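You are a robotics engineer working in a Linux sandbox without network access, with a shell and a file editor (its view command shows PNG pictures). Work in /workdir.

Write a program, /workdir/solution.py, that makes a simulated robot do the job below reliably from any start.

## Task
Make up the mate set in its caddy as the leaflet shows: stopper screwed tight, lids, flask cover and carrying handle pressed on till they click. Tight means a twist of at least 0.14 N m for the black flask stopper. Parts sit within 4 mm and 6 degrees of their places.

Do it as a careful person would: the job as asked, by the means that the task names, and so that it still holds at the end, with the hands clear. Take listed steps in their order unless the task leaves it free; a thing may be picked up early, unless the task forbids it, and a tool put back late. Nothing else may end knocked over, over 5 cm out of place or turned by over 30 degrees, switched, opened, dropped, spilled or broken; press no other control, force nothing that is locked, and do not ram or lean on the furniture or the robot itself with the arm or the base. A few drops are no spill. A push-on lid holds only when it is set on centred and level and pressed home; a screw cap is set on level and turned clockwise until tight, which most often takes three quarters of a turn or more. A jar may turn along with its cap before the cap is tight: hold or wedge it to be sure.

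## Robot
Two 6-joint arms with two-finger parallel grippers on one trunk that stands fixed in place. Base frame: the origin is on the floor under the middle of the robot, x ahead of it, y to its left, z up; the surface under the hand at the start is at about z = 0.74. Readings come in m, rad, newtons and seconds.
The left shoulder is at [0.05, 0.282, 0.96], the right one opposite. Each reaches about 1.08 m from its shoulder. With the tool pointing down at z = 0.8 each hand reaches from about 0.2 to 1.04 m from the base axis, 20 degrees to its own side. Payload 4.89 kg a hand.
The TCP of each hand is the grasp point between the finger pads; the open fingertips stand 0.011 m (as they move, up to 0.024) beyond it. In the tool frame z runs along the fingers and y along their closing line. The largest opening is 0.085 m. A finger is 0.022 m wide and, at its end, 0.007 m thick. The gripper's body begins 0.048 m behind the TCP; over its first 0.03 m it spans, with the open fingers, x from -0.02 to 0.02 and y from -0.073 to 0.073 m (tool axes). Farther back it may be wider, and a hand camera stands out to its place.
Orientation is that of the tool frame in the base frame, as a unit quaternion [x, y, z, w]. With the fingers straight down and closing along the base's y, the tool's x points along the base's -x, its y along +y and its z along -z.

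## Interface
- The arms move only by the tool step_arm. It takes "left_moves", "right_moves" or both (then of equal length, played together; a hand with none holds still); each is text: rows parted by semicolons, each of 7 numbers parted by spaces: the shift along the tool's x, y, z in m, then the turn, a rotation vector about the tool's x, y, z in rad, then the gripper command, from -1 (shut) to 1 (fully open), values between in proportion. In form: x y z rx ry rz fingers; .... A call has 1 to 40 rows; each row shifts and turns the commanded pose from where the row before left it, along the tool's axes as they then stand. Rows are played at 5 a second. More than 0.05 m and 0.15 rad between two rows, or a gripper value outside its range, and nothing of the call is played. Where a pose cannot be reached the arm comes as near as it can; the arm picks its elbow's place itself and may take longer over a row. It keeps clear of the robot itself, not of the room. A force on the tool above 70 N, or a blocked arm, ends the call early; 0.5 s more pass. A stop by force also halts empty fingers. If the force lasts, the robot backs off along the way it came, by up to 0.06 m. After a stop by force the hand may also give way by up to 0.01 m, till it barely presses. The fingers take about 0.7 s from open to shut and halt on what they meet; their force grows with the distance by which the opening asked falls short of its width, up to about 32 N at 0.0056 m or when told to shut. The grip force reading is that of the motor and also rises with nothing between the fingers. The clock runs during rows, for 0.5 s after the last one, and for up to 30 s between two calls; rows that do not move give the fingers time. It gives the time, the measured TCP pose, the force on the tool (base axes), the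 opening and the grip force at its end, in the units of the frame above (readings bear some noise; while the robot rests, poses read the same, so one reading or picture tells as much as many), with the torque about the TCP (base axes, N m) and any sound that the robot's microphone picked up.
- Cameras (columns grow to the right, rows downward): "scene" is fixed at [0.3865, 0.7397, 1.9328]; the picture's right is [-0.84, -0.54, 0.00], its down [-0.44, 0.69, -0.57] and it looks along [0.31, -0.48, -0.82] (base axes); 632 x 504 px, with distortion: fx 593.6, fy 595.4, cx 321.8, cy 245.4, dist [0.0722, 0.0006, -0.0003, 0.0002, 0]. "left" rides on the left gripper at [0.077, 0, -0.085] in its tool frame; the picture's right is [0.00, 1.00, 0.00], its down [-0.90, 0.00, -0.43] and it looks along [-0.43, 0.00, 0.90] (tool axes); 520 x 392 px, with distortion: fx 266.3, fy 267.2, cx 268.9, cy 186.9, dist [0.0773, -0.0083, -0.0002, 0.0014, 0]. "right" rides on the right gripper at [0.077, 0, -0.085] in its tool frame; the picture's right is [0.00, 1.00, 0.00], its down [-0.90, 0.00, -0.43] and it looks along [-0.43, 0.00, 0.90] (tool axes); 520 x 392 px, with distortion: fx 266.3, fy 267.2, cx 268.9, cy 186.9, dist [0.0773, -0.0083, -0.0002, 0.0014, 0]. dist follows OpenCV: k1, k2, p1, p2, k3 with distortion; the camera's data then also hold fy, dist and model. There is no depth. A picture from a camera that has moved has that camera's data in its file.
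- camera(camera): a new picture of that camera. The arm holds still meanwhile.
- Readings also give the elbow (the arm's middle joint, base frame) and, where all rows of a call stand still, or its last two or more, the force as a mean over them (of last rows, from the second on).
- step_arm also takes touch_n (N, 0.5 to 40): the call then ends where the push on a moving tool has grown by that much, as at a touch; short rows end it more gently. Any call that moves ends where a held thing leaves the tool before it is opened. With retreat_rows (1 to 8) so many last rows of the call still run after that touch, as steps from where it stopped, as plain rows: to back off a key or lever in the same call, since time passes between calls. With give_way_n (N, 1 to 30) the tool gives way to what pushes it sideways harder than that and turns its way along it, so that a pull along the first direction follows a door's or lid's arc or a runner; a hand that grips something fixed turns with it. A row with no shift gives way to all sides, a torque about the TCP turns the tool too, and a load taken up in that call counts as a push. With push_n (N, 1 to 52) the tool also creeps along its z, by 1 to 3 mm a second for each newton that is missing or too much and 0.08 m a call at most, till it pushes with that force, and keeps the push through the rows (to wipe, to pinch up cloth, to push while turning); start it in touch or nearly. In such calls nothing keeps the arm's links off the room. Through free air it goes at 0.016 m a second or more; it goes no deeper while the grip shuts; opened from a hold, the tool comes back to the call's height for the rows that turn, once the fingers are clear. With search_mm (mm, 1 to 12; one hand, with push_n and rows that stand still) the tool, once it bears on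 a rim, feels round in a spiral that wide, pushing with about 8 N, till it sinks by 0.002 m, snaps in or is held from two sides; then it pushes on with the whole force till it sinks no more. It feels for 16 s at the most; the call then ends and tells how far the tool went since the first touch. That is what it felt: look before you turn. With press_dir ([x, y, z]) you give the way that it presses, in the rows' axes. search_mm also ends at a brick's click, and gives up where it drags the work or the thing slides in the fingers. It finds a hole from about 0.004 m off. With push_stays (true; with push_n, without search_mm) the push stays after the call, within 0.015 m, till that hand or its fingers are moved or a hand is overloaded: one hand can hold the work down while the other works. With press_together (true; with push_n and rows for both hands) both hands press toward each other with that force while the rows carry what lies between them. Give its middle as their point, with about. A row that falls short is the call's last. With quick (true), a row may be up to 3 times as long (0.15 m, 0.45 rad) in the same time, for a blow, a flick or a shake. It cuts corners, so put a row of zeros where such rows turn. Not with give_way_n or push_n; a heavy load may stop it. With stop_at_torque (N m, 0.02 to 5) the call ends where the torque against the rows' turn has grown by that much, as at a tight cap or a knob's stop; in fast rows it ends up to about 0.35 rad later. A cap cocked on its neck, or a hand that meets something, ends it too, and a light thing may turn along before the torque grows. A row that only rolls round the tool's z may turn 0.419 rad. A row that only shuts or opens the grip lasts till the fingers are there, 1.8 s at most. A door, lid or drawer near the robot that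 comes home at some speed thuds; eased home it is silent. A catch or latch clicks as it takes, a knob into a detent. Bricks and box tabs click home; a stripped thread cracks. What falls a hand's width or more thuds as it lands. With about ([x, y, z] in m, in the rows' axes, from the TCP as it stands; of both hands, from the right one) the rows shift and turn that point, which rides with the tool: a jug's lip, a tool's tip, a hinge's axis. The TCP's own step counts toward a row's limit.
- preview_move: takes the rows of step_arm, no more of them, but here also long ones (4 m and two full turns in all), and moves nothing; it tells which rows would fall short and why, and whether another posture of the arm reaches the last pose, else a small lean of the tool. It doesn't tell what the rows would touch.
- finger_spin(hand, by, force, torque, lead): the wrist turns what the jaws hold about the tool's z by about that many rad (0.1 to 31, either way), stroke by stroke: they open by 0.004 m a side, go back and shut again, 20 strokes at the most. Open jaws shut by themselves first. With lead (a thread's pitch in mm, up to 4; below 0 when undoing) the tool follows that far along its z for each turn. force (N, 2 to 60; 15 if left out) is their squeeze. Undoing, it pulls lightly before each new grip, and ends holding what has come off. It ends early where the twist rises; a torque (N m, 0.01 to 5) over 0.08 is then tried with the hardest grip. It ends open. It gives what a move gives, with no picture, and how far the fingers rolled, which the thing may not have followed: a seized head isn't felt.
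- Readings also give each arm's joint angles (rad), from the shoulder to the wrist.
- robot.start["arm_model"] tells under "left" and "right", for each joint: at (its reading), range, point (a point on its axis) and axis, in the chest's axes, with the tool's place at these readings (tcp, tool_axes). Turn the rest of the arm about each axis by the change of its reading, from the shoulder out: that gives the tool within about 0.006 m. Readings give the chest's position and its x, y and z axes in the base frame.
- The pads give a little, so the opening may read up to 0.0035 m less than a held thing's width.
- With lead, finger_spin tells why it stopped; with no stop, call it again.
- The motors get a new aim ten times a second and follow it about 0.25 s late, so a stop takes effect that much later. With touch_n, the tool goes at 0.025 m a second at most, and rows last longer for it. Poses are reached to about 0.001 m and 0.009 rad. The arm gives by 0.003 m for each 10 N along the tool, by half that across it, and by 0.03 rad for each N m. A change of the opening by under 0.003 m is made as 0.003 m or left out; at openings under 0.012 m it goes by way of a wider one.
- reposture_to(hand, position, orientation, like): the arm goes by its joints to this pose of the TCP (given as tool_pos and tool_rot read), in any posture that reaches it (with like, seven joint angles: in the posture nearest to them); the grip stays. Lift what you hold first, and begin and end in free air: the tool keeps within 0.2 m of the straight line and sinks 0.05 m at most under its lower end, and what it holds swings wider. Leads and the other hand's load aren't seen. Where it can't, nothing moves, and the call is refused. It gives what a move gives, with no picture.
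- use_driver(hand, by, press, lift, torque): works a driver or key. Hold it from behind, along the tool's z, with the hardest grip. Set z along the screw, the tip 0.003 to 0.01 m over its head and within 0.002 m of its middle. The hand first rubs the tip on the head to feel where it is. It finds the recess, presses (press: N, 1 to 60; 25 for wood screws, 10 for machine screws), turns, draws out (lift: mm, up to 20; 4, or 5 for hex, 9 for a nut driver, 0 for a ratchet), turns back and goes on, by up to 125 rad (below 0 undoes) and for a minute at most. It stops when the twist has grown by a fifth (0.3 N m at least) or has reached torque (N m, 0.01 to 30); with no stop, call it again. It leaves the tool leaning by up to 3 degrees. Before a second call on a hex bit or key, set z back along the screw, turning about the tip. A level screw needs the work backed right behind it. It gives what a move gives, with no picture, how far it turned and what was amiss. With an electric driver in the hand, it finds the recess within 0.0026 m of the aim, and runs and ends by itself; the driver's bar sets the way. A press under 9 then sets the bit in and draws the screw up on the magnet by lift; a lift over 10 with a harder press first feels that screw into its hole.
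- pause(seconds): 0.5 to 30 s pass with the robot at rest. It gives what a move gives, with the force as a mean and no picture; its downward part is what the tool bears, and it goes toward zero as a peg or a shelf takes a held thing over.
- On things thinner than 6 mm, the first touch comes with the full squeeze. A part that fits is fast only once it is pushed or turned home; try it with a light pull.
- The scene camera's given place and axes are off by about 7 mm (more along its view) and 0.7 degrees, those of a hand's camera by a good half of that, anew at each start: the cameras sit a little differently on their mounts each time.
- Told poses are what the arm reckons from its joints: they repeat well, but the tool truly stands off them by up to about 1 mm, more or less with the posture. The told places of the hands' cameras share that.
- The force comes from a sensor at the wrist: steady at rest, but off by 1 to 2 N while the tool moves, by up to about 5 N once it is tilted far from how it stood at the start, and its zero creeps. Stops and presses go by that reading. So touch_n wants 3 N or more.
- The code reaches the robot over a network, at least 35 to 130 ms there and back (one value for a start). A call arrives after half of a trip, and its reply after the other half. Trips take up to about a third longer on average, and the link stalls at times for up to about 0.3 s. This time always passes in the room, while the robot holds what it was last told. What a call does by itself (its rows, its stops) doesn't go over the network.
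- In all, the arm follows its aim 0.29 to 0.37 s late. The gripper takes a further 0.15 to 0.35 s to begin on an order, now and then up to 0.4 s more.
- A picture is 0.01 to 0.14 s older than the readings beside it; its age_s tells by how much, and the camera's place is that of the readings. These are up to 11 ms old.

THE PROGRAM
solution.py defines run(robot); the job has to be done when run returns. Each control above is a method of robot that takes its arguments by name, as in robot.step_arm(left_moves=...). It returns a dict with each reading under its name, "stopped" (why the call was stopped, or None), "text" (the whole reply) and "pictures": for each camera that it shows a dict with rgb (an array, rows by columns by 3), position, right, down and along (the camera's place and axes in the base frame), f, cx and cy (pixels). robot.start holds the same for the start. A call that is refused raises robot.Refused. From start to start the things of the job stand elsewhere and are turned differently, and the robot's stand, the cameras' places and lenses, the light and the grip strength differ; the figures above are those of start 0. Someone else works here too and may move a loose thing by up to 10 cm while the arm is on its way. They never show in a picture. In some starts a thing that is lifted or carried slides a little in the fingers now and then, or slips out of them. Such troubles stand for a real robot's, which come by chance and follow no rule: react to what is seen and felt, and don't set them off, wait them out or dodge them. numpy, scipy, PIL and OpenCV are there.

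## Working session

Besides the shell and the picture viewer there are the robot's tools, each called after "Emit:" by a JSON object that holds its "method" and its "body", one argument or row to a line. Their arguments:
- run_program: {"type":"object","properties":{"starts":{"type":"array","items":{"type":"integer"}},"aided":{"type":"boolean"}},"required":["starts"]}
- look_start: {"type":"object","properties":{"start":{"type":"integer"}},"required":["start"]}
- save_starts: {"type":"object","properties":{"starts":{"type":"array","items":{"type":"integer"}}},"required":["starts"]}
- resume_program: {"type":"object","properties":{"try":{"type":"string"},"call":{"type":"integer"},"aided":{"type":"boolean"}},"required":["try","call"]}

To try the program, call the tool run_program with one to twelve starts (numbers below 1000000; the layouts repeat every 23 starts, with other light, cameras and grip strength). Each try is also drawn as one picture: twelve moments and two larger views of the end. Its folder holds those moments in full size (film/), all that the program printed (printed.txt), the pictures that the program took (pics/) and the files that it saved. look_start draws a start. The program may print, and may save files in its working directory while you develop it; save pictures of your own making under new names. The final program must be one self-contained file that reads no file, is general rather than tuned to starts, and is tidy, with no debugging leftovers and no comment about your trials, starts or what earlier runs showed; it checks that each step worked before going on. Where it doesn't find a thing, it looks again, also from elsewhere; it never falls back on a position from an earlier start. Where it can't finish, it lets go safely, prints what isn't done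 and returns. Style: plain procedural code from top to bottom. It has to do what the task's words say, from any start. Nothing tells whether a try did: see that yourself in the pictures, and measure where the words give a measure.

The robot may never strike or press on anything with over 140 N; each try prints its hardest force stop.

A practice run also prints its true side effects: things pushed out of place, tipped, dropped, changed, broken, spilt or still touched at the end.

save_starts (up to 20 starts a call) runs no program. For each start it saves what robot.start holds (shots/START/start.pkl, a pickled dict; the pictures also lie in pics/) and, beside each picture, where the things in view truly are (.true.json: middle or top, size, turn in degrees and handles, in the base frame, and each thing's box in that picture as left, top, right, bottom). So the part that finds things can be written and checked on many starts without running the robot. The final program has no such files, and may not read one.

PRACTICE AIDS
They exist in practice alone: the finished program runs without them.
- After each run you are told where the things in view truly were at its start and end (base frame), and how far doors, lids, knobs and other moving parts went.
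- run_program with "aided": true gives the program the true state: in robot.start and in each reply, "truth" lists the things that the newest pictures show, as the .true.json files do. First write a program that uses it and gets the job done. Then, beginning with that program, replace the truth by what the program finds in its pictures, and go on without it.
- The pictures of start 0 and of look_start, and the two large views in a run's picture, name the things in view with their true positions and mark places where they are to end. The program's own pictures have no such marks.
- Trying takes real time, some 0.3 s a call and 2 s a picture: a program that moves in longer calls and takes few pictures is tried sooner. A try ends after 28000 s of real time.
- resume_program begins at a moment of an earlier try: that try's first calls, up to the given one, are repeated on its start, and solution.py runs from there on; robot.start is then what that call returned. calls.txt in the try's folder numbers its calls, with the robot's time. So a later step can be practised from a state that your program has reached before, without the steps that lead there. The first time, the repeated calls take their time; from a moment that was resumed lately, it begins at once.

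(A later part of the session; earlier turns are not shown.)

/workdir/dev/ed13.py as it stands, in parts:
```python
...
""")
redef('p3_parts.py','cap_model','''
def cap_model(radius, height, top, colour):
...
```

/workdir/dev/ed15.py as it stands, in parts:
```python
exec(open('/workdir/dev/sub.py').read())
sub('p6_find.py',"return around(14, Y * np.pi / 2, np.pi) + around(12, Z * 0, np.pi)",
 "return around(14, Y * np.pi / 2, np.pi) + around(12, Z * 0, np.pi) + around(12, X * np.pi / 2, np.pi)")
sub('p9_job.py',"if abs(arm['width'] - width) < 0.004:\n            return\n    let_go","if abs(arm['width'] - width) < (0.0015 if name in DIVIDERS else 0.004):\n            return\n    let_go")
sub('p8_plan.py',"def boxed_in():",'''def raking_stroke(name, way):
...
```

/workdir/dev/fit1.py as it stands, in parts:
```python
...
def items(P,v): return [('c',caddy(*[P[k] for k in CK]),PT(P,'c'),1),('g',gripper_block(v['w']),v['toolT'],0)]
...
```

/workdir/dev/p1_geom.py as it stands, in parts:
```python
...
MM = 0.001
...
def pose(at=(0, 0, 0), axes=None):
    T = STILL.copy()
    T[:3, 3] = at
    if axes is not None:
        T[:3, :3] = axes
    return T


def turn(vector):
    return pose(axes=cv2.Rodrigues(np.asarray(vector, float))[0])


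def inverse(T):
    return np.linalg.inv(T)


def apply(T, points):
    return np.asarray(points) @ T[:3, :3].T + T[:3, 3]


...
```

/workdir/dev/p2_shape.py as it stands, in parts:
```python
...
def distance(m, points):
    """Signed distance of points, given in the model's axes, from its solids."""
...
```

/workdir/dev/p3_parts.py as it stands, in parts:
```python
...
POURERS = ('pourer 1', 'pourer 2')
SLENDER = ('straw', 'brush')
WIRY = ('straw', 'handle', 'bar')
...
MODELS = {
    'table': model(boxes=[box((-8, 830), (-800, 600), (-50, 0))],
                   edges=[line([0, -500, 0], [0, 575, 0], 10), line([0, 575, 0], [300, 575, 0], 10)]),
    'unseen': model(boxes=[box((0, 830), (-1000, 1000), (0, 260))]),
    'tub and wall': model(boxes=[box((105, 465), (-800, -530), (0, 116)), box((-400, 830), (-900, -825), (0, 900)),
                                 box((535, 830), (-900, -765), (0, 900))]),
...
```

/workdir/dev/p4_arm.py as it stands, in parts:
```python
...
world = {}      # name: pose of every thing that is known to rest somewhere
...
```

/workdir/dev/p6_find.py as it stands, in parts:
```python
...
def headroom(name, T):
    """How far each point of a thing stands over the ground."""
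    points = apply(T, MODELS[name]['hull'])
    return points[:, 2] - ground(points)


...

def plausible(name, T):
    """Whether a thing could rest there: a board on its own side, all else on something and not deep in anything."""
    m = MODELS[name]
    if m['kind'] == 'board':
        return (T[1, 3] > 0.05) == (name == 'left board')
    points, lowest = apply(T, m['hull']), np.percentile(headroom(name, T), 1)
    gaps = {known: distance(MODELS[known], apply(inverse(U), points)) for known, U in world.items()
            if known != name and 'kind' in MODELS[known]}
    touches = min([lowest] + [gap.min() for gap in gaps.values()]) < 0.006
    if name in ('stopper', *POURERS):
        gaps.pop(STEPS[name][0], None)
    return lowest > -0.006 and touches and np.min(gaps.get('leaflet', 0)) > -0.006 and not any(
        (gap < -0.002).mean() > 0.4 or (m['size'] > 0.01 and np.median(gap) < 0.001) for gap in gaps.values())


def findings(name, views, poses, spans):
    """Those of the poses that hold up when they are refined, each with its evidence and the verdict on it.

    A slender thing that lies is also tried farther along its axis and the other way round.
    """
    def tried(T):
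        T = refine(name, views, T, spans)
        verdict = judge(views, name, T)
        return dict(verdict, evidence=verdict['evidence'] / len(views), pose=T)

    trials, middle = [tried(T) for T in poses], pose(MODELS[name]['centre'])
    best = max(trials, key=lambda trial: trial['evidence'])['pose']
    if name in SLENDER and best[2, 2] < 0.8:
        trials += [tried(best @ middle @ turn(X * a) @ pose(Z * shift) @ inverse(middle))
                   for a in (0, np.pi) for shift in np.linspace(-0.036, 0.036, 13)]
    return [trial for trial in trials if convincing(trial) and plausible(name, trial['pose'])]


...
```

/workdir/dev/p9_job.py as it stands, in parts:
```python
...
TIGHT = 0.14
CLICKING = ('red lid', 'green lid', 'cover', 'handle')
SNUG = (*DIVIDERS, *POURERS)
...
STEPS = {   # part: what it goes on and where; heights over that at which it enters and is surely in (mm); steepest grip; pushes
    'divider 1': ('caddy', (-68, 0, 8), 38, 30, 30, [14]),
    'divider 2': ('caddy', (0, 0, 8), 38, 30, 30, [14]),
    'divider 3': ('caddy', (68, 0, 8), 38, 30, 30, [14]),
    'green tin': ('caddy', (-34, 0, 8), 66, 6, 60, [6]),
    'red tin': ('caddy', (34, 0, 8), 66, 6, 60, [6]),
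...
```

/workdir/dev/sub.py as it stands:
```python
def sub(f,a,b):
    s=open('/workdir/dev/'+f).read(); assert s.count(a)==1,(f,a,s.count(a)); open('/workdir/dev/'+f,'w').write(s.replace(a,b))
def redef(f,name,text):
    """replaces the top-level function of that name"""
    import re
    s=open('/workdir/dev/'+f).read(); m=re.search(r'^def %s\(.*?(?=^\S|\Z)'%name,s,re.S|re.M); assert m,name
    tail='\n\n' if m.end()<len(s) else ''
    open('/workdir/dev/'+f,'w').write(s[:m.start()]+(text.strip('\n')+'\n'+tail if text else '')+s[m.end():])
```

```bash
cd /workdir/dev; cat > ed16.py <<'E'
exec(open('/workdir/dev/sub.py').read())
redef('p6_find.py','plausible','''
def plausible(name, T):
    """Whether a thing could rest there: a board on its own side, all else on something and not inside anything."""
    m = MODELS[name]
    if m['kind'] == 'board':
        return (T[1, 3] > 0.05) == (name == 'left board')
    points, lowest = apply(T, m['hull']), np.percentile(headroom(name, T), 1)
    gaps = {known: distance(MODELS[known], apply(inverse(U), points)) for known, U in world.items()
            if known != name and 'kind' in MODELS[known]}
    touches = min([lowest] + [gap.min() for gap in gaps.values()]) < 0.006
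    if name in ('stopper', *POURERS):
        gaps.pop(STEPS[name][0], None)
    share = 0.5 if m['size'] > 0.01 else 0.7
    inside = any((gap < -0.002).mean() > 0.4 or (gap < 0.001).mean() > share for gap in gaps.values())
    return lowest > -0.006 and touches and not inside and np.min(gaps.get('leaflet', 0)) > -0.006
''')
sub('p6_find.py',"""        return dict(verdict, evidence=verdict['evidence'] / len(views), pose=T)
""","""        upturned = name in lost and name in CAPS and T[2, 2] < -0.7
        return dict(verdict, evidence=verdict['evidence'] / len(views) * (1.35 if upturned else 1), pose=T)
""")
sub('p6_find.py',"""    A slender thing that lies is also tried farther along its axis and the other way round.
""","""    A slender thing that lies is also tried farther along its axis and the other way round. A cap that has fallen on
    its back shows little of its dark inside, which is made up for.
""")
sub('p3_parts.py',"SLENDER = ","CAPS = ('red lid', 'green lid', 'cover')\nSLENDER = ")
sub('p9_job.py',"CLICKING = ('red lid', 'green lid', 'cover', 'handle')","CLICKING = (*CAPS, 'handle')")
E
python ed16.py; cat > x81.py <<'E'
exec(open('/workdir/dev/lab.py').read())
rng=np.random.default_rng(0)
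world.clear(); world['table']=pose([0.6,0,0.74]); world['left board']=pose([0.82,0.3,0.751]); world['divider 3']=world['left board']@pose([0.1,-0.075,0])
m=MODELS['divider 1']
def share(T,k): return (distance(MODELS[k],apply(inverse(world[k])@T,m['hull']))<0.001).mean()
for d in ([0,0,0],[0.5,0.5,0.5],[1,1,1],[1.5,0,0],[0,5,0],[0,12,0],[2,2,0]):
    T=world['divider 3']@pose(np.array(d)*MM); print(d,'%.2f'%share(T,'divider 3'),plausible('divider 1',T))
for z in (3,2,1,0):
    T=world['left board']@pose([0,0,z*MM])@turn(Y*np.pi/2); print('lying',z,'%.2f'%share(T,'left board'),plausible('divider 1',T))
E
python x81.py
```

```text
[0, 0, 0] 1.00 False
[0.5, 0.5, 0.5] 1.00 False
[1, 1, 1] 0.35 True
[1.5, 0, 0] 0.57 True
[0, 5, 0] 0.81 False
[0, 12, 0] 0.71 False
[2, 2, 0] 0.46 True
lying 3 0.43 True
lying 2 0.45 True
lying 1 0.45 False
lying 0 0.55 False
```

```bash
cd /workdir/dev; ls; cat x81.py; cat p6_find.py
```

```text
all3.sh
allplan.sh
base.py
bench.py
build.py
calib0.py
ctx.sh
devtail.py
drops
e_go.py
e_one.py
e_probe.py
e_screw.py
e_survey.py
e_tw.py
ed1.py
ed10.py
ed11.py
ed12.py
ed13.py
ed14.py
ed15.py
ed16.py
ed2.py
ed3.py
ed4.py
ed5.py
ed6.py
ed7.py
ed8.py
ed9.py
fit1.pkl
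fit1.py
fit1b.pkl
fit1b.py
fit2.py
fit3.pkl
fit3.py
insp
insp.txt
lab.py
lg.sh
mos.py
p1_geom.py
p2_shape.py
p3_parts.py
p4_arm.py
p5_see.py
p6_find.py
p7_track.py
p8_plan.py
p9_job.py
pic.py
pk.py
refine.py
shapefit.py
show.sh
st.py
state.pkl
sub.py
surveys
t_survey.py
tr.sh
x1.pkl
x1.py
x10.py
x11.py
x12.py
x13.py
x2.py
x20.py
x21.py
x22.py
x23.py
x24.py
x25.py
x26.py
x27.py
x28.py
x29.py
x3.py
x30.py
x31.py
x32.py
x33.py
x34.py
x35.py
x36.py
x37.py
x38.py
x4.py
x40.py
x41.py
x42.py
x43.py
x44.py
x45.py
x46.py
x47.py
x48.py
x49.py
x5.py
x50.py
x51.py
x52.py
x53.py
x54.py
x55.py
x6.pkl
x6.py
x60.py
x61.py
x62.py
x63.py
x64.py
x65.py
x66.py
x67.py
x68.py
x69.py
x7.py
x70.py
x71.py
x72.py
x73.py
x74.py
x75.py
x76.py
x77.py
x78.py
x79.py
x8.py
x80.py
x81.py
x9.py
exec(open('/workdir/dev/lab.py').read())
rng=np.random.default_rng(0)
world.clear(); world['table']=pose([0.6,0,0.74]); world['left board']=pose([0.82,0.3,0.751]); world['divider 3']=world['left board']@pose([0.1,-0.075,0])
m=MODELS['divider 1']
def share(T,k): return (distance(MODELS[k],apply(inverse(world[k])@T,m['hull']))<0.001).mean()
for d in ([0,0,0],[0.5,0.5,0.5],[1,1,1],[1.5,0,0],[0,5,0],[0,12,0],[2,2,0]):
    T=world['divider 3']@pose(np.array(d)*MM); print(d,'%.2f'%share(T,'divider 3'),plausible('divider 1',T))
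for z in (3,2,1,0):
    T=world['left board']@pose([0,0,z*MM])@turn(Y*np.pi/2); print('lying',z,'%.2f'%share(T,'left board'),plausible('divider 1',T))


# ---------------------------------------------------------------- finding things

def skin_marks(view, m, T, things):
    """The visible skin points of a model in the room, their colours, and how squarely the camera sees them."""
    points = apply(T, m['skin'])
    rays = camera_of(view)[:3, 3] - points
    square = dot(m['normals'] @ T[:3, :3].T, rays) / np.linalg.norm(rays, axis=1) - 0.15
    front = np.flatnonzero(square > 0)
    front = front[in_sight(view, points[front], things)]
    return points[front], m['colours'][front], square[front]


def suits(view, points, colours):
    chart, spots = shades(view), np.rint(pixels(view, apply(inverse(camera_of(view)), points))).astype(int)
    match = chart[np.clip(spots[..., 1], 0, chart.shape[0] - 1), np.clip(spots[..., 0], 0, chart.shape[1] - 1), colours] / 255
    return np.where(colours == COLOURS.index('steel'), 0.45 + 0.4 * match, match)


def judge(views, name, T):
    """How well the pictures bear out a thing at that pose.

    Gives the number of its edge points in sight, the share of them that lie on an edge, the share of its skin that
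    has the right colour, and the evidence of both together.
    """
    m, edges, matches, weights, ways = MODELS[name], [[]], [[]], [[]], [np.zeros((0, 2))]
    for view in views:
        things = {**world, **view['loads'], name: T}
        _, spots, normals = edge_marks(view, m, T, things)
        apart = np.unique(spots // 3 @ [1, 1000], return_index=True)[1]
        camera, spots, normals = camera_of(view), spots[apart], normals[apart]
        blur = np.clip(0.25 / np.linalg.norm(apply(T, m['centre']) - camera[:3, 3]), 0.9, 1.6) + 0.5 * (m['kind'] == 'board')
        offsets, clear = nearest_edges(view, spots, normals, 2 if blur < 1.2 else 3, name in WIRY)
        edges.append(clear * np.exp(-0.5 * (offsets / blur) ** 2))
        ways.append(normals @ camera[:2, :2].T)
        points, colours, square = skin_marks(view, m, T, things)
        matches.append(suits(view, points, colours))
        weights.append(square)
    edges, matches, weights, ways = map(np.concatenate, (edges, matches, weights, ways))
    facing_each = (ways @ np.array([compass(a)[:2] for a in circle(12) / 2]).T) ** 4
    return dict(count=len(edges), edges=edges.sum() / (len(edges) + 1), colour=(matches @ weights + 1) / (weights.sum() + 2),
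                weakest=((edges @ facing_each + 0.5) / (facing_each.sum(0) + 1)).min(),
                evidence=(edges - 0.35).sum() + 1.5 * (matches - 0.5) @ weights)


def table_edge():
    return world['table'][0, 3]


def ground(points):
    """The height of the table or of the board on it under each point."""
    heights = np.full(points.shape[:-1], world['table'][2, 3])
    for name in ('left board', 'right board'):
        if name in world:
            local = apply(inverse(world[name]), points)
            heights[(np.abs(local[..., :2]) < MODELS[name]['halves'][0, :2]).all(-1)] = world[name][2, 3]
    return heights


def settle(m, R, point, places):
    """Poses of a model, turned by R, that rest on the ground with that point of the model over each of the places."""
    hull = (m['hull'] - point) @ R[:3, :3].T
    feet = hull[hull[:, 2] < hull[:, 2].min() + 0.012]
    feet = np.vstack([feet[::len(feet) // 40 + 1], feet[feet[:, 2].argmin()]])
    poses = np.tile(R, (len(places), 1, 1))
    poses[:, :3, 3] = places - R[:3, :3] @ point
    poses[:, 2, 3] += (ground(places[:, None] + feet) - places[:, None, 2] - feet[:, 2]).max(1)
    return poses


def around(count, tilt, span=2 * np.pi):
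    return [turn(Z * (a - np.pi) * span / 2 / np.pi) @ turn(tilt) for a in circle(count)]


def attitudes(m):
    """The ways in which a thing of this kind may stand or lie."""
    if m['kind'] == 'board':
        return around(18, Z * 0, np.pi / 2)
    if m['kind'] == 'leaflet':
        return around(12, Y * 0.52, np.pi / 3)
    if m['kind'] == 'caddy':
        return around(48, Z * 0)
    if m['kind'] == 'plate':
        return around(14, Y * np.pi / 2, np.pi) + around(12, Z * 0, np.pi) + around(12, X * np.pi / 2, np.pi)
    if m['kind'] == 'arch':
        return around(60, X * np.pi / 2)
    lying = around(int(np.clip(m['reach'] / 0.0025, 12, 36)), Y * np.pi / 2)
    if m['size'] < 0.01:
        return lying
    return [np.eye(4), turn(X * np.pi)] + around(5, Y * 0.33) + (around(8, Y * 1.05) if m['reach'] < 0.04 else []) + lying


def likely_places(name, views, count, heights=(0,)):
    """Places at those heights over the table at which several views show a patch of the thing's colour."""
    m, places = MODELS[name], table_grid(0.006)
    if m['kind'] == 'leaflet':
        return [np.array([1.16, y, ground(places[:1])[0] + 0.1]) for y in np.arange(-0.3, 0.45, 0.1)]
    places[:, 2] = ground(places) + min(m['size'], 0.025)
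    places = np.vstack([places + Z * height for height in heights])
    votes, voters = np.zeros((2, len(places)))
    for view in views:
        camera = camera_of(view)
        size = m['size'] * view['focus'][0] / (camera[2, 3] - world['table'][2, 3])
        chart = shades(view)[..., COLOURS.index(m['colour'])] / 255
        inner, outer = (cv2.blur(chart, (int(size * k) | 1,) * 2) for k in (1.4, 4))
        backdrop = cv2.blur(shades(view)[..., :2].sum(2) / 255, (int(size * 4) | 1,) * 2)
        spots = pixels(view, apply(inverse(camera), places))
        seen = in_frame(view, spots) & (value_at(shades(view)[..., 0], spots) > 0)
        votes += seen * value_at((inner - 0.8 * outer) * (0.25 + backdrop), spots)
        voters += seen
    votes /= voters + 1
    for known, T in world.items():
        if known not in (name, 'table') and MODELS[known].get('kind') != 'board':
            which = np.flatnonzero(votes > 0.02)
            votes[which[distance(MODELS[known], apply(inverse(T), places[which])) < 0.01]] = 0
    found = []
    while len(found) < count and votes.max() > 0.02:
        peak = place = places[votes.argmax()]
        for _ in range(4):
            weights = (np.linalg.norm(places - place, axis=1) < 0.8 * min(m['reach'], 0.15)) * (votes > 0.4 * votes.max())
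            place = weights @ places / weights.sum()
        found.append(place)
        for spent in (peak, place):
            votes[np.linalg.norm(places - spent, axis=1) < max(0.04, 0.7 * m['reach'])] = 0
    return found


def best_views(views, point, count):
    """The views that show that point, the nearest first."""
    showing = [view for view in views if in_sight(view, point[None] + Z * 0.02, {})[0]]
    return sorted(showing, key=lambda view: np.linalg.norm(camera_of(view)[:3, 3] - point))[:count]


def patch_of(m):
    """The skin points that have a model's main colour."""
    return m['skin'][m['colours'] == COLOURS.index(m['colour'])]


def rough_poses(name, views, place, turns, aloft=False):
    """Tries the thing in each of the attitudes round a place, on the ground or aloft; the likeliest poses come first."""
    m = MODELS[name]
    patch = patch_of(m)
    anchor = patch.mean(0)
    span = np.clip(0.5 * np.linalg.norm(patch - anchor, axis=1).max(), 0.02, 0.06)
    ticks = np.linspace(-span, span, 2 * int(np.clip(span / 0.0039, 4, 9)) + 1)
    places = place + np.stack(np.meshgrid(ticks, ticks, np.linspace(-0.016, 0.016, 5) if aloft else 0), -1).reshape(-1, 3)
    trials = []
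    for R in turns:
        poses = settle(m, R, anchor, places) if not aloft else np.array([pose(at) for at in places]) @ R @ pose(-anchor)
        if m['kind'] == 'board':
            poses[:, 2, 3] = world['table'][2, 3] + 0.011
        T, scores = poses[len(poses) // 2], np.zeros(len(poses))
        shifts = poses[:, None, :3, 3] - T[:3, 3]
        for view in views:
            points, _, normals = edge_marks(view, m, T, {name: T})
            skip = len(points) // 50 + 1
            spots = pixels(view, apply(inverse(camera_of(view)), points[::skip] + shifts))
            blur = 2 + (span > 0.05) + 2 * (np.linalg.norm(camera_of(view)[:3, 3] - place) < 0.3)
            scores += (ridge_support(view, spots, normals[::skip], int(blur)) - 0.25).sum(1) * skip
            points, colours, square = skin_marks(view, m, T, {name: T})
            skip = len(points) // 40 + 1
            scores += (suits(view, points[::skip] + shifts, colours[::skip]) - 0.5) @ square[::skip] * skip
        trials.append((scores.max(), poses[scores.argmax()]))
    return [T for _, T in sorted(trials, key=lambda trial: -trial[0])]


def odd_poses(name, views, place):
    """Poses in which a thing may lean or stand on others at a place. The handle is found by its bar."""
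    if name == 'handle':
        turns = [R for tilt in (-0.5, -0.25, 0, 0.25, 0.5) for R in around(20, Y * tilt, np.pi)]
        bar = fit(views, {'bar': (rough_poses('bar', views, place, turns, True)[0], FREE)}, (6, 3, 2))['bar']
        poses = [bar @ pose(Z * 0.204) @ turn(X * a) @ pose(-Z * 0.204) for a in circle(120)]
        return sorted(poses, key=lambda T: -judge(views, name, T)['evidence'])[:4]
    count = int(np.clip(MODELS[name]['reach'] / 0.0025, 12, 30))
    turns = [R for tilt in (0.4, 0.8, 1.2, 1.95, 2.35, 2.75) for R in around(count, Y * tilt)]
    return rough_poses(name, views, place, attitudes(MODELS[name]) + turns, True)[:8]


def headroom(name, T):
    """How far each point of a thing stands over the ground."""
    points = apply(T, MODELS[name]['hull'])
    return points[:, 2] - ground(points)


def refine(name, views, T, spans):
    """The pose near T that suits the views best without sinking into the ground."""
    if MODELS[name]['kind'] in ('board', 'caddy', 'leaflet'):
        return fit(views, {name: (T, FLAT)}, spans)[name]
    T = fit(views, {name: (T, FREE)}, spans)[name]
    for _ in range(2):
        depth = world['table'][2, 3] - apply(T, MODELS[name]['hull'])[:, 2].min()
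        depth = max(depth, -np.percentile(headroom(name, T), 3))
        if depth > 0.001:
            T = fit(views, {name: (pose(Z * depth) @ T, FREE * [1, 1, 0.001, 1, 1, 1])}, (3, 2))[name]
    return T


def convincing(verdict):
    """Whether edges and colour both fit; where the edges fit very well, the colour may be dulled by shade."""
    colour = verdict['colour'] + 0.5 * max(verdict['weakest'] - 0.5, 0)
    return verdict['count'] > 12 and verdict['edges'] > 0.4 and verdict['weakest'] > 0.23 and colour > 0.45


def plausible(name, T):
    """Whether a thing could rest there: a board on its own side, all else on something and not inside anything."""
    m = MODELS[name]
    if m['kind'] == 'board':
        return (T[1, 3] > 0.05) == (name == 'left board')
    points, lowest = apply(T, m['hull']), np.percentile(headroom(name, T), 1)
    gaps = {known: distance(MODELS[known], apply(inverse(U), points)) for known, U in world.items()
            if known != name and 'kind' in MODELS[known]}
    touches = min([lowest] + [gap.min() for gap in gaps.values()]) < 0.006
    if name in ('stopper', *POURERS):
        gaps.pop(STEPS[name][0], None)
    share = 0.5 if m['size'] > 0.01 else 0.7
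    inside = any((gap < -0.002).mean() > 0.4 or (gap < 0.001).mean() > share for gap in gaps.values())
    return lowest > -0.006 and touches and not inside and np.min(gaps.get('leaflet', 0)) > -0.006


def findings(name, views, poses, spans):
    """Those of the poses that hold up when they are refined, each with its evidence and the verdict on it.

    A slender thing that lies is also tried farther along its axis and the other way round. A cap that has fallen on
    its back shows little of its dark inside, which is made up for.
    """
    def tried(T):
        T = refine(name, views, T, spans)
        verdict = judge(views, name, T)
        upturned = name in lost and name in CAPS and T[2, 2] < -0.7
        return dict(verdict, evidence=verdict['evidence'] / len(views) * (1.35 if upturned else 1), pose=T)

    trials, middle = [tried(T) for T in poses], pose(MODELS[name]['centre'])
    best = max(trials, key=lambda trial: trial['evidence'])['pose']
    if name in SLENDER and best[2, 2] < 0.8:
        trials += [tried(best @ middle @ turn(X * a) @ pose(Z * shift) @ inverse(middle))
                   for a in (0, np.pi) for shift in np.linspace(-0.036, 0.036, 13)]
    return [trial for trial in trials if convincing(trial) and plausible(name, trial['pose'])]


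def certain(found):
    return any(finding['weakest'] > 0.55 and finding['edges'] > 0.6 for finding in found)


def sightings(name, views):
    """What a search of the whole table yields: on the ground, and for a thing that was lost also higher up."""
    m, found = MODELS[name], []
    spans = (9, 6, 3, 2) if m['reach'] > 0.1 else (5, 3, 2, 2)
    for heights in [(0,)] + [np.arange(0, 0.22, 0.012)] * (name in lost and name != 'caddy'):
        for place in [] if certain(found) else likely_places(name, views, 5 if len(heights) == 1 else 10, heights):
            near = best_views(views, place, 4)
            if near and not certain(found):
                poses = odd_poses(name, near, place) if len(heights) > 1 else rough_poses(name, near, place, attitudes(m))[:4]
                found += findings(name, near, poses, spans)
    return found


def adopt_best(name, found):
    if found:
        world[name] = max(found, key=lambda finding: finding['evidence'])['pose']
    return bool(found)


def search(name, views, guesses=()):
    """Looks for a thing in the views, first at the guesses and then everywhere. Notes its pose if it is found."""
    found = []
    for guess in guesses:
        near = best_views(views, apply(guess, MODELS[name]['centre']), 4)
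        found += findings(name, near, [guess], (5, 3, 2, 2)) if near else []
    return adopt_best(name, found + sightings(name, views) if not found or name in lost and not certain(found) else found)
```

```bash
cd /workdir/dev; grep -n "inside" ../backup/p6_find.py; cat p3_parts.py
```

```text
# ---------------------------------------------------------------- the set and its surroundings

DIVIDERS = ('divider 1', 'divider 2', 'divider 3')
POURERS = ('pourer 1', 'pourer 2')
CAPS = ('red lid', 'green lid', 'cover')
SLENDER = ('straw', 'brush')
WIRY = ('straw', 'handle', 'bar')


def caddy_model():
    slots = (-68, 0, 68)
    walls = [box((-140.6, 140.6), (31 * s, 40 * s), (0, 46), 'brown') for s in BOTH]
    walls += [box((133 * s, 140.6 * s), (-40, 40), (0, 46), 'brown') for s in BOTH]
    tubes = [drum(3, 56, 10.6, 'dark', 'b', x=68 * s, y=-50) for s in BOTH]
    tubes += [drum(15, 46, 7.8, 'steel', 'b', x=147.8 * s) for s in BOTH]
    edges = [cage((-140.6, 140.6), (-39.8, 39.8), (0, 46)), frame((-133, 133), (-31, 31), 46)]
    edges += [ring([68 * s, -50, 56], 9.1) for s in BOTH] + [ring([147.8 * s, 0, 46], 5.6) for s in BOTH]
    edges += [line([x + 4.5 * k, 31.5 * s, 46], [x + 4.5 * k, 34.5 * s, 46], 1.5) for x in slots for k in BOTH for s in BOTH]
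    return model(tubes, walls + [box((-133, 133), (-31, 31), (0, 8), 'brown')], edges, kind='caddy', size=0.04)


def left_board_model():
    stands = [drum(0, 38, 11.5, 'pine', 'b', x=110, y=y) for y in (20, 80)] + [drum(0, 16, 17.2, 'pine', 'b', x=-90)]
    cleats = [box((x + 3.5 * s, x + 8.7 * s), (-89.5, -60.5), (0, 17), 'pine') for x in (10, 55, 100) for s in BOTH]
    return model(stands, [box((-139.6, 139.6), (-124.6, 124.6), (-11, 0), 'pine')] + cleats,
                 [frame((-139.6, 139.6), (-124.6, 124.6), 0)], kind='board', size=0.12)


def right_board_model():
    stands = [drum(0, 27, 8.8, 'pine', 'b', x=148 * s, y=-100) for s in BOTH]
    return model(stands, [box((-159.6, 159.6), (-119.7, 119.7), (-11, 0), 'pine')],
                 [frame((-159.6, 159.6), (-119.7, 119.7), 0)], kind='board', size=0.12)


def handle_model(sides):
    """The handle's bar, with a leg on each of those sides."""
    rods = [rod([148 * s, 0, 0], [148 * s, 0, 190.5], 3.9, 'steel', 'a') for s in sides]
    rods += [rod([148 * s, 0, 190.5], [134.5 * s, 0, 204], 3.9, 'steel') for s in sides]
    rods += [rod([134.5 * s, 0, 204], [50 * s, 0, 204], 3.9, 'steel') for s in BOTH]
    rods += [rod([46 * s, 0, 204], [50 * s, 0, 204], 7.3, 'brown', 'b') for s in BOTH]
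    return model(rods + [rod([-46, 0, 204], [46, 0, 204], 9.9, 'brown')], kind='arch', size=0.01, colour='brown')


def tin_model(colour):
    return model([drum(0, 64.5, 27.6, colour, caps='a'), drum(64.5, 76, 25, 'steel', 'b')],
                 edges=[ring([0, 0, 76], 22.7)], kind='round', size=0.027, colour=colour)


def cap_model(radius, height, top, colour):
    return model([drum(0, height - 1.5, radius, colour, 'a', bore=radius - 2.6), drum(height - 1.5, height, top, colour, 'b', 'b')],
                 kind='round', size=0.02, colour=colour)


MODELS = {
    'table': model(boxes=[box((-8, 830), (-800, 600), (-50, 0))],
                   edges=[line([0, -500, 0], [0, 575, 0], 10), line([0, 575, 0], [300, 575, 0], 10)]),
    'unseen': model(boxes=[box((0, 830), (-1000, 1000), (0, 260))]),
    'tub and wall': model(boxes=[box((105, 465), (-800, -530), (0, 116)), box((-400, 830), (-900, -825), (0, 900)),
                                 box((535, 830), (-900, -765), (0, 900))]),
    'chain': model(boxes=[box((535, 830), (545, 575), (0, 900))]),
    'leaflet': model(boxes=[box((0, 2), (-210, 210), (5, 302), 'white'), box((2, 40), (-208, 208), (25, 295), 'white')],
                     edges=[cage((0, 0.1), (-210, 210), (5, 302), 10)], kind='leaflet', size=0.1, colour='white'),
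    'left board': dict(left_board_model(), colour='pine'),
    'right board': dict(right_board_model(), colour='pine'),
    'caddy': dict(caddy_model(), colour='brown'),
    'flask': model([drum(0, 128, 27.6, 'blue', caps='a'), drum(128, 142, 24.2, 'steel', 'b')],
                   edges=[ring([0, 0, 142], 15.7)], kind='round', size=0.027, colour='blue'),
    'green tin': tin_model('green'),
    'red tin': tin_model('red'),
    'mate': model([drum(0, 66, 27.6, 'brown', 'a', 'a'), drum(66, 80, 28.2, 'steel')],
                  edges=[ring([0, 0, 80], 23.7)], kind='round', size=0.027, colour='brown'),
    'stopper': model([drum(0, 13.3, 12.9, 'black', 'a', 'a'), drum(13.3, 26.7, 19.9, 'black', caps='a'),
                      drum(26.7, 29, 18.4, 'black', 'b', 'b')], kind='round', size=0.014, colour='black'),
    'green lid': cap_model(28.4, 36, 28.3, 'green'),
    'red lid': cap_model(28.4, 36, 28.3, 'red'),
    'cover': cap_model(27.6, 40, 26.6, 'steel'),
    'straw': model([drum(0, 6, 4.5, 'steel', 'a'), drum(6, 37, 6.6, 'steel', 'b'), drum(37, 150, 3.3, 'steel', 'b'),
                    drum(96, 112, 4.5, 'steel')], kind='round', size=0.005, colour='steel'),
    'brush': model([drum(0, 40, 6.7, 'white'), drum(40, 66, 1.4, 'steel', ''), drum(66, 124.5, 5.9, 'yellow')],
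                   kind='round', size=0.005, colour='yellow'),
    'handle': handle_model(BOTH),
    'bar': handle_model(()),
}
MODELS.update(dict.fromkeys(DIVIDERS, model(
    boxes=[box((-3, 3), (-34.3, 34.3), (0, 66), 'brown')], edges=[cage((-3, 3), (-34.3, 34.3), (0, 66))],
    kind='plate', size=0.01, colour='brown')))
MODELS.update(dict.fromkeys(POURERS, model(
    [drum(0, 8, 20.2, 'white', 'a', bore=17.3), drum(8, 10.3, 24.4, 'white', 'b', 'b'), drum(10.3, 26, 8.8, 'white', 'b')],
    edges=[ring([0, 0, 8], 5.7), ring([0, 0, 26.3], 5.7)], kind='round', size=0.014, colour='white')))
```

```bash
cd /workdir/dev; sed -n '/^def plausible/,/^def findings/p' ../backup/p6_find.py; ls ../backup; grep -n "plausible" p*.py
```

```text
def plausible(name, T):
    """Whether a thing could rest there: a board on its own side, all else on something and not deep in anything."""
    m = MODELS[name]
    if m['kind'] == 'board':
        return (T[1, 3] > 0.05) == (name == 'left board')
    points, lowest = apply(T, m['hull']), np.percentile(headroom(name, T), 1)
    gaps = {known: distance(MODELS[known], apply(inverse(U), points)) for known, U in world.items()
            if known != name and 'kind' in MODELS[known]}
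    touches = min([lowest] + [gap.min() for gap in gaps.values()]) < 0.006
    if name in ('stopper', *POURERS):
        gaps.pop(STEPS[name][0], None)
    return lowest > -0.006 and touches and np.min(gaps.get('leaflet', 0)) > -0.006 and not any(
        (gap < -0.002).mean() > 0.4 or (m['size'] > 0.01 and np.median(gap) < 0.001) for gap in gaps.values())


def findings(name, views, poses, spans):
p1_geom.py
p2_shape.py
p3_parts.py
p4_arm.py
p5_see.py
p6_find.py
p7_track.py
p8_plan.py
p9_job.py
pic.py
pk.py
src_1524.tgz
p6_find.py:205:def plausible(name, T):
p6_find.py:238:    return [trial for trial in trials if convincing(trial) and plausible(name, trial['pose'])]
```

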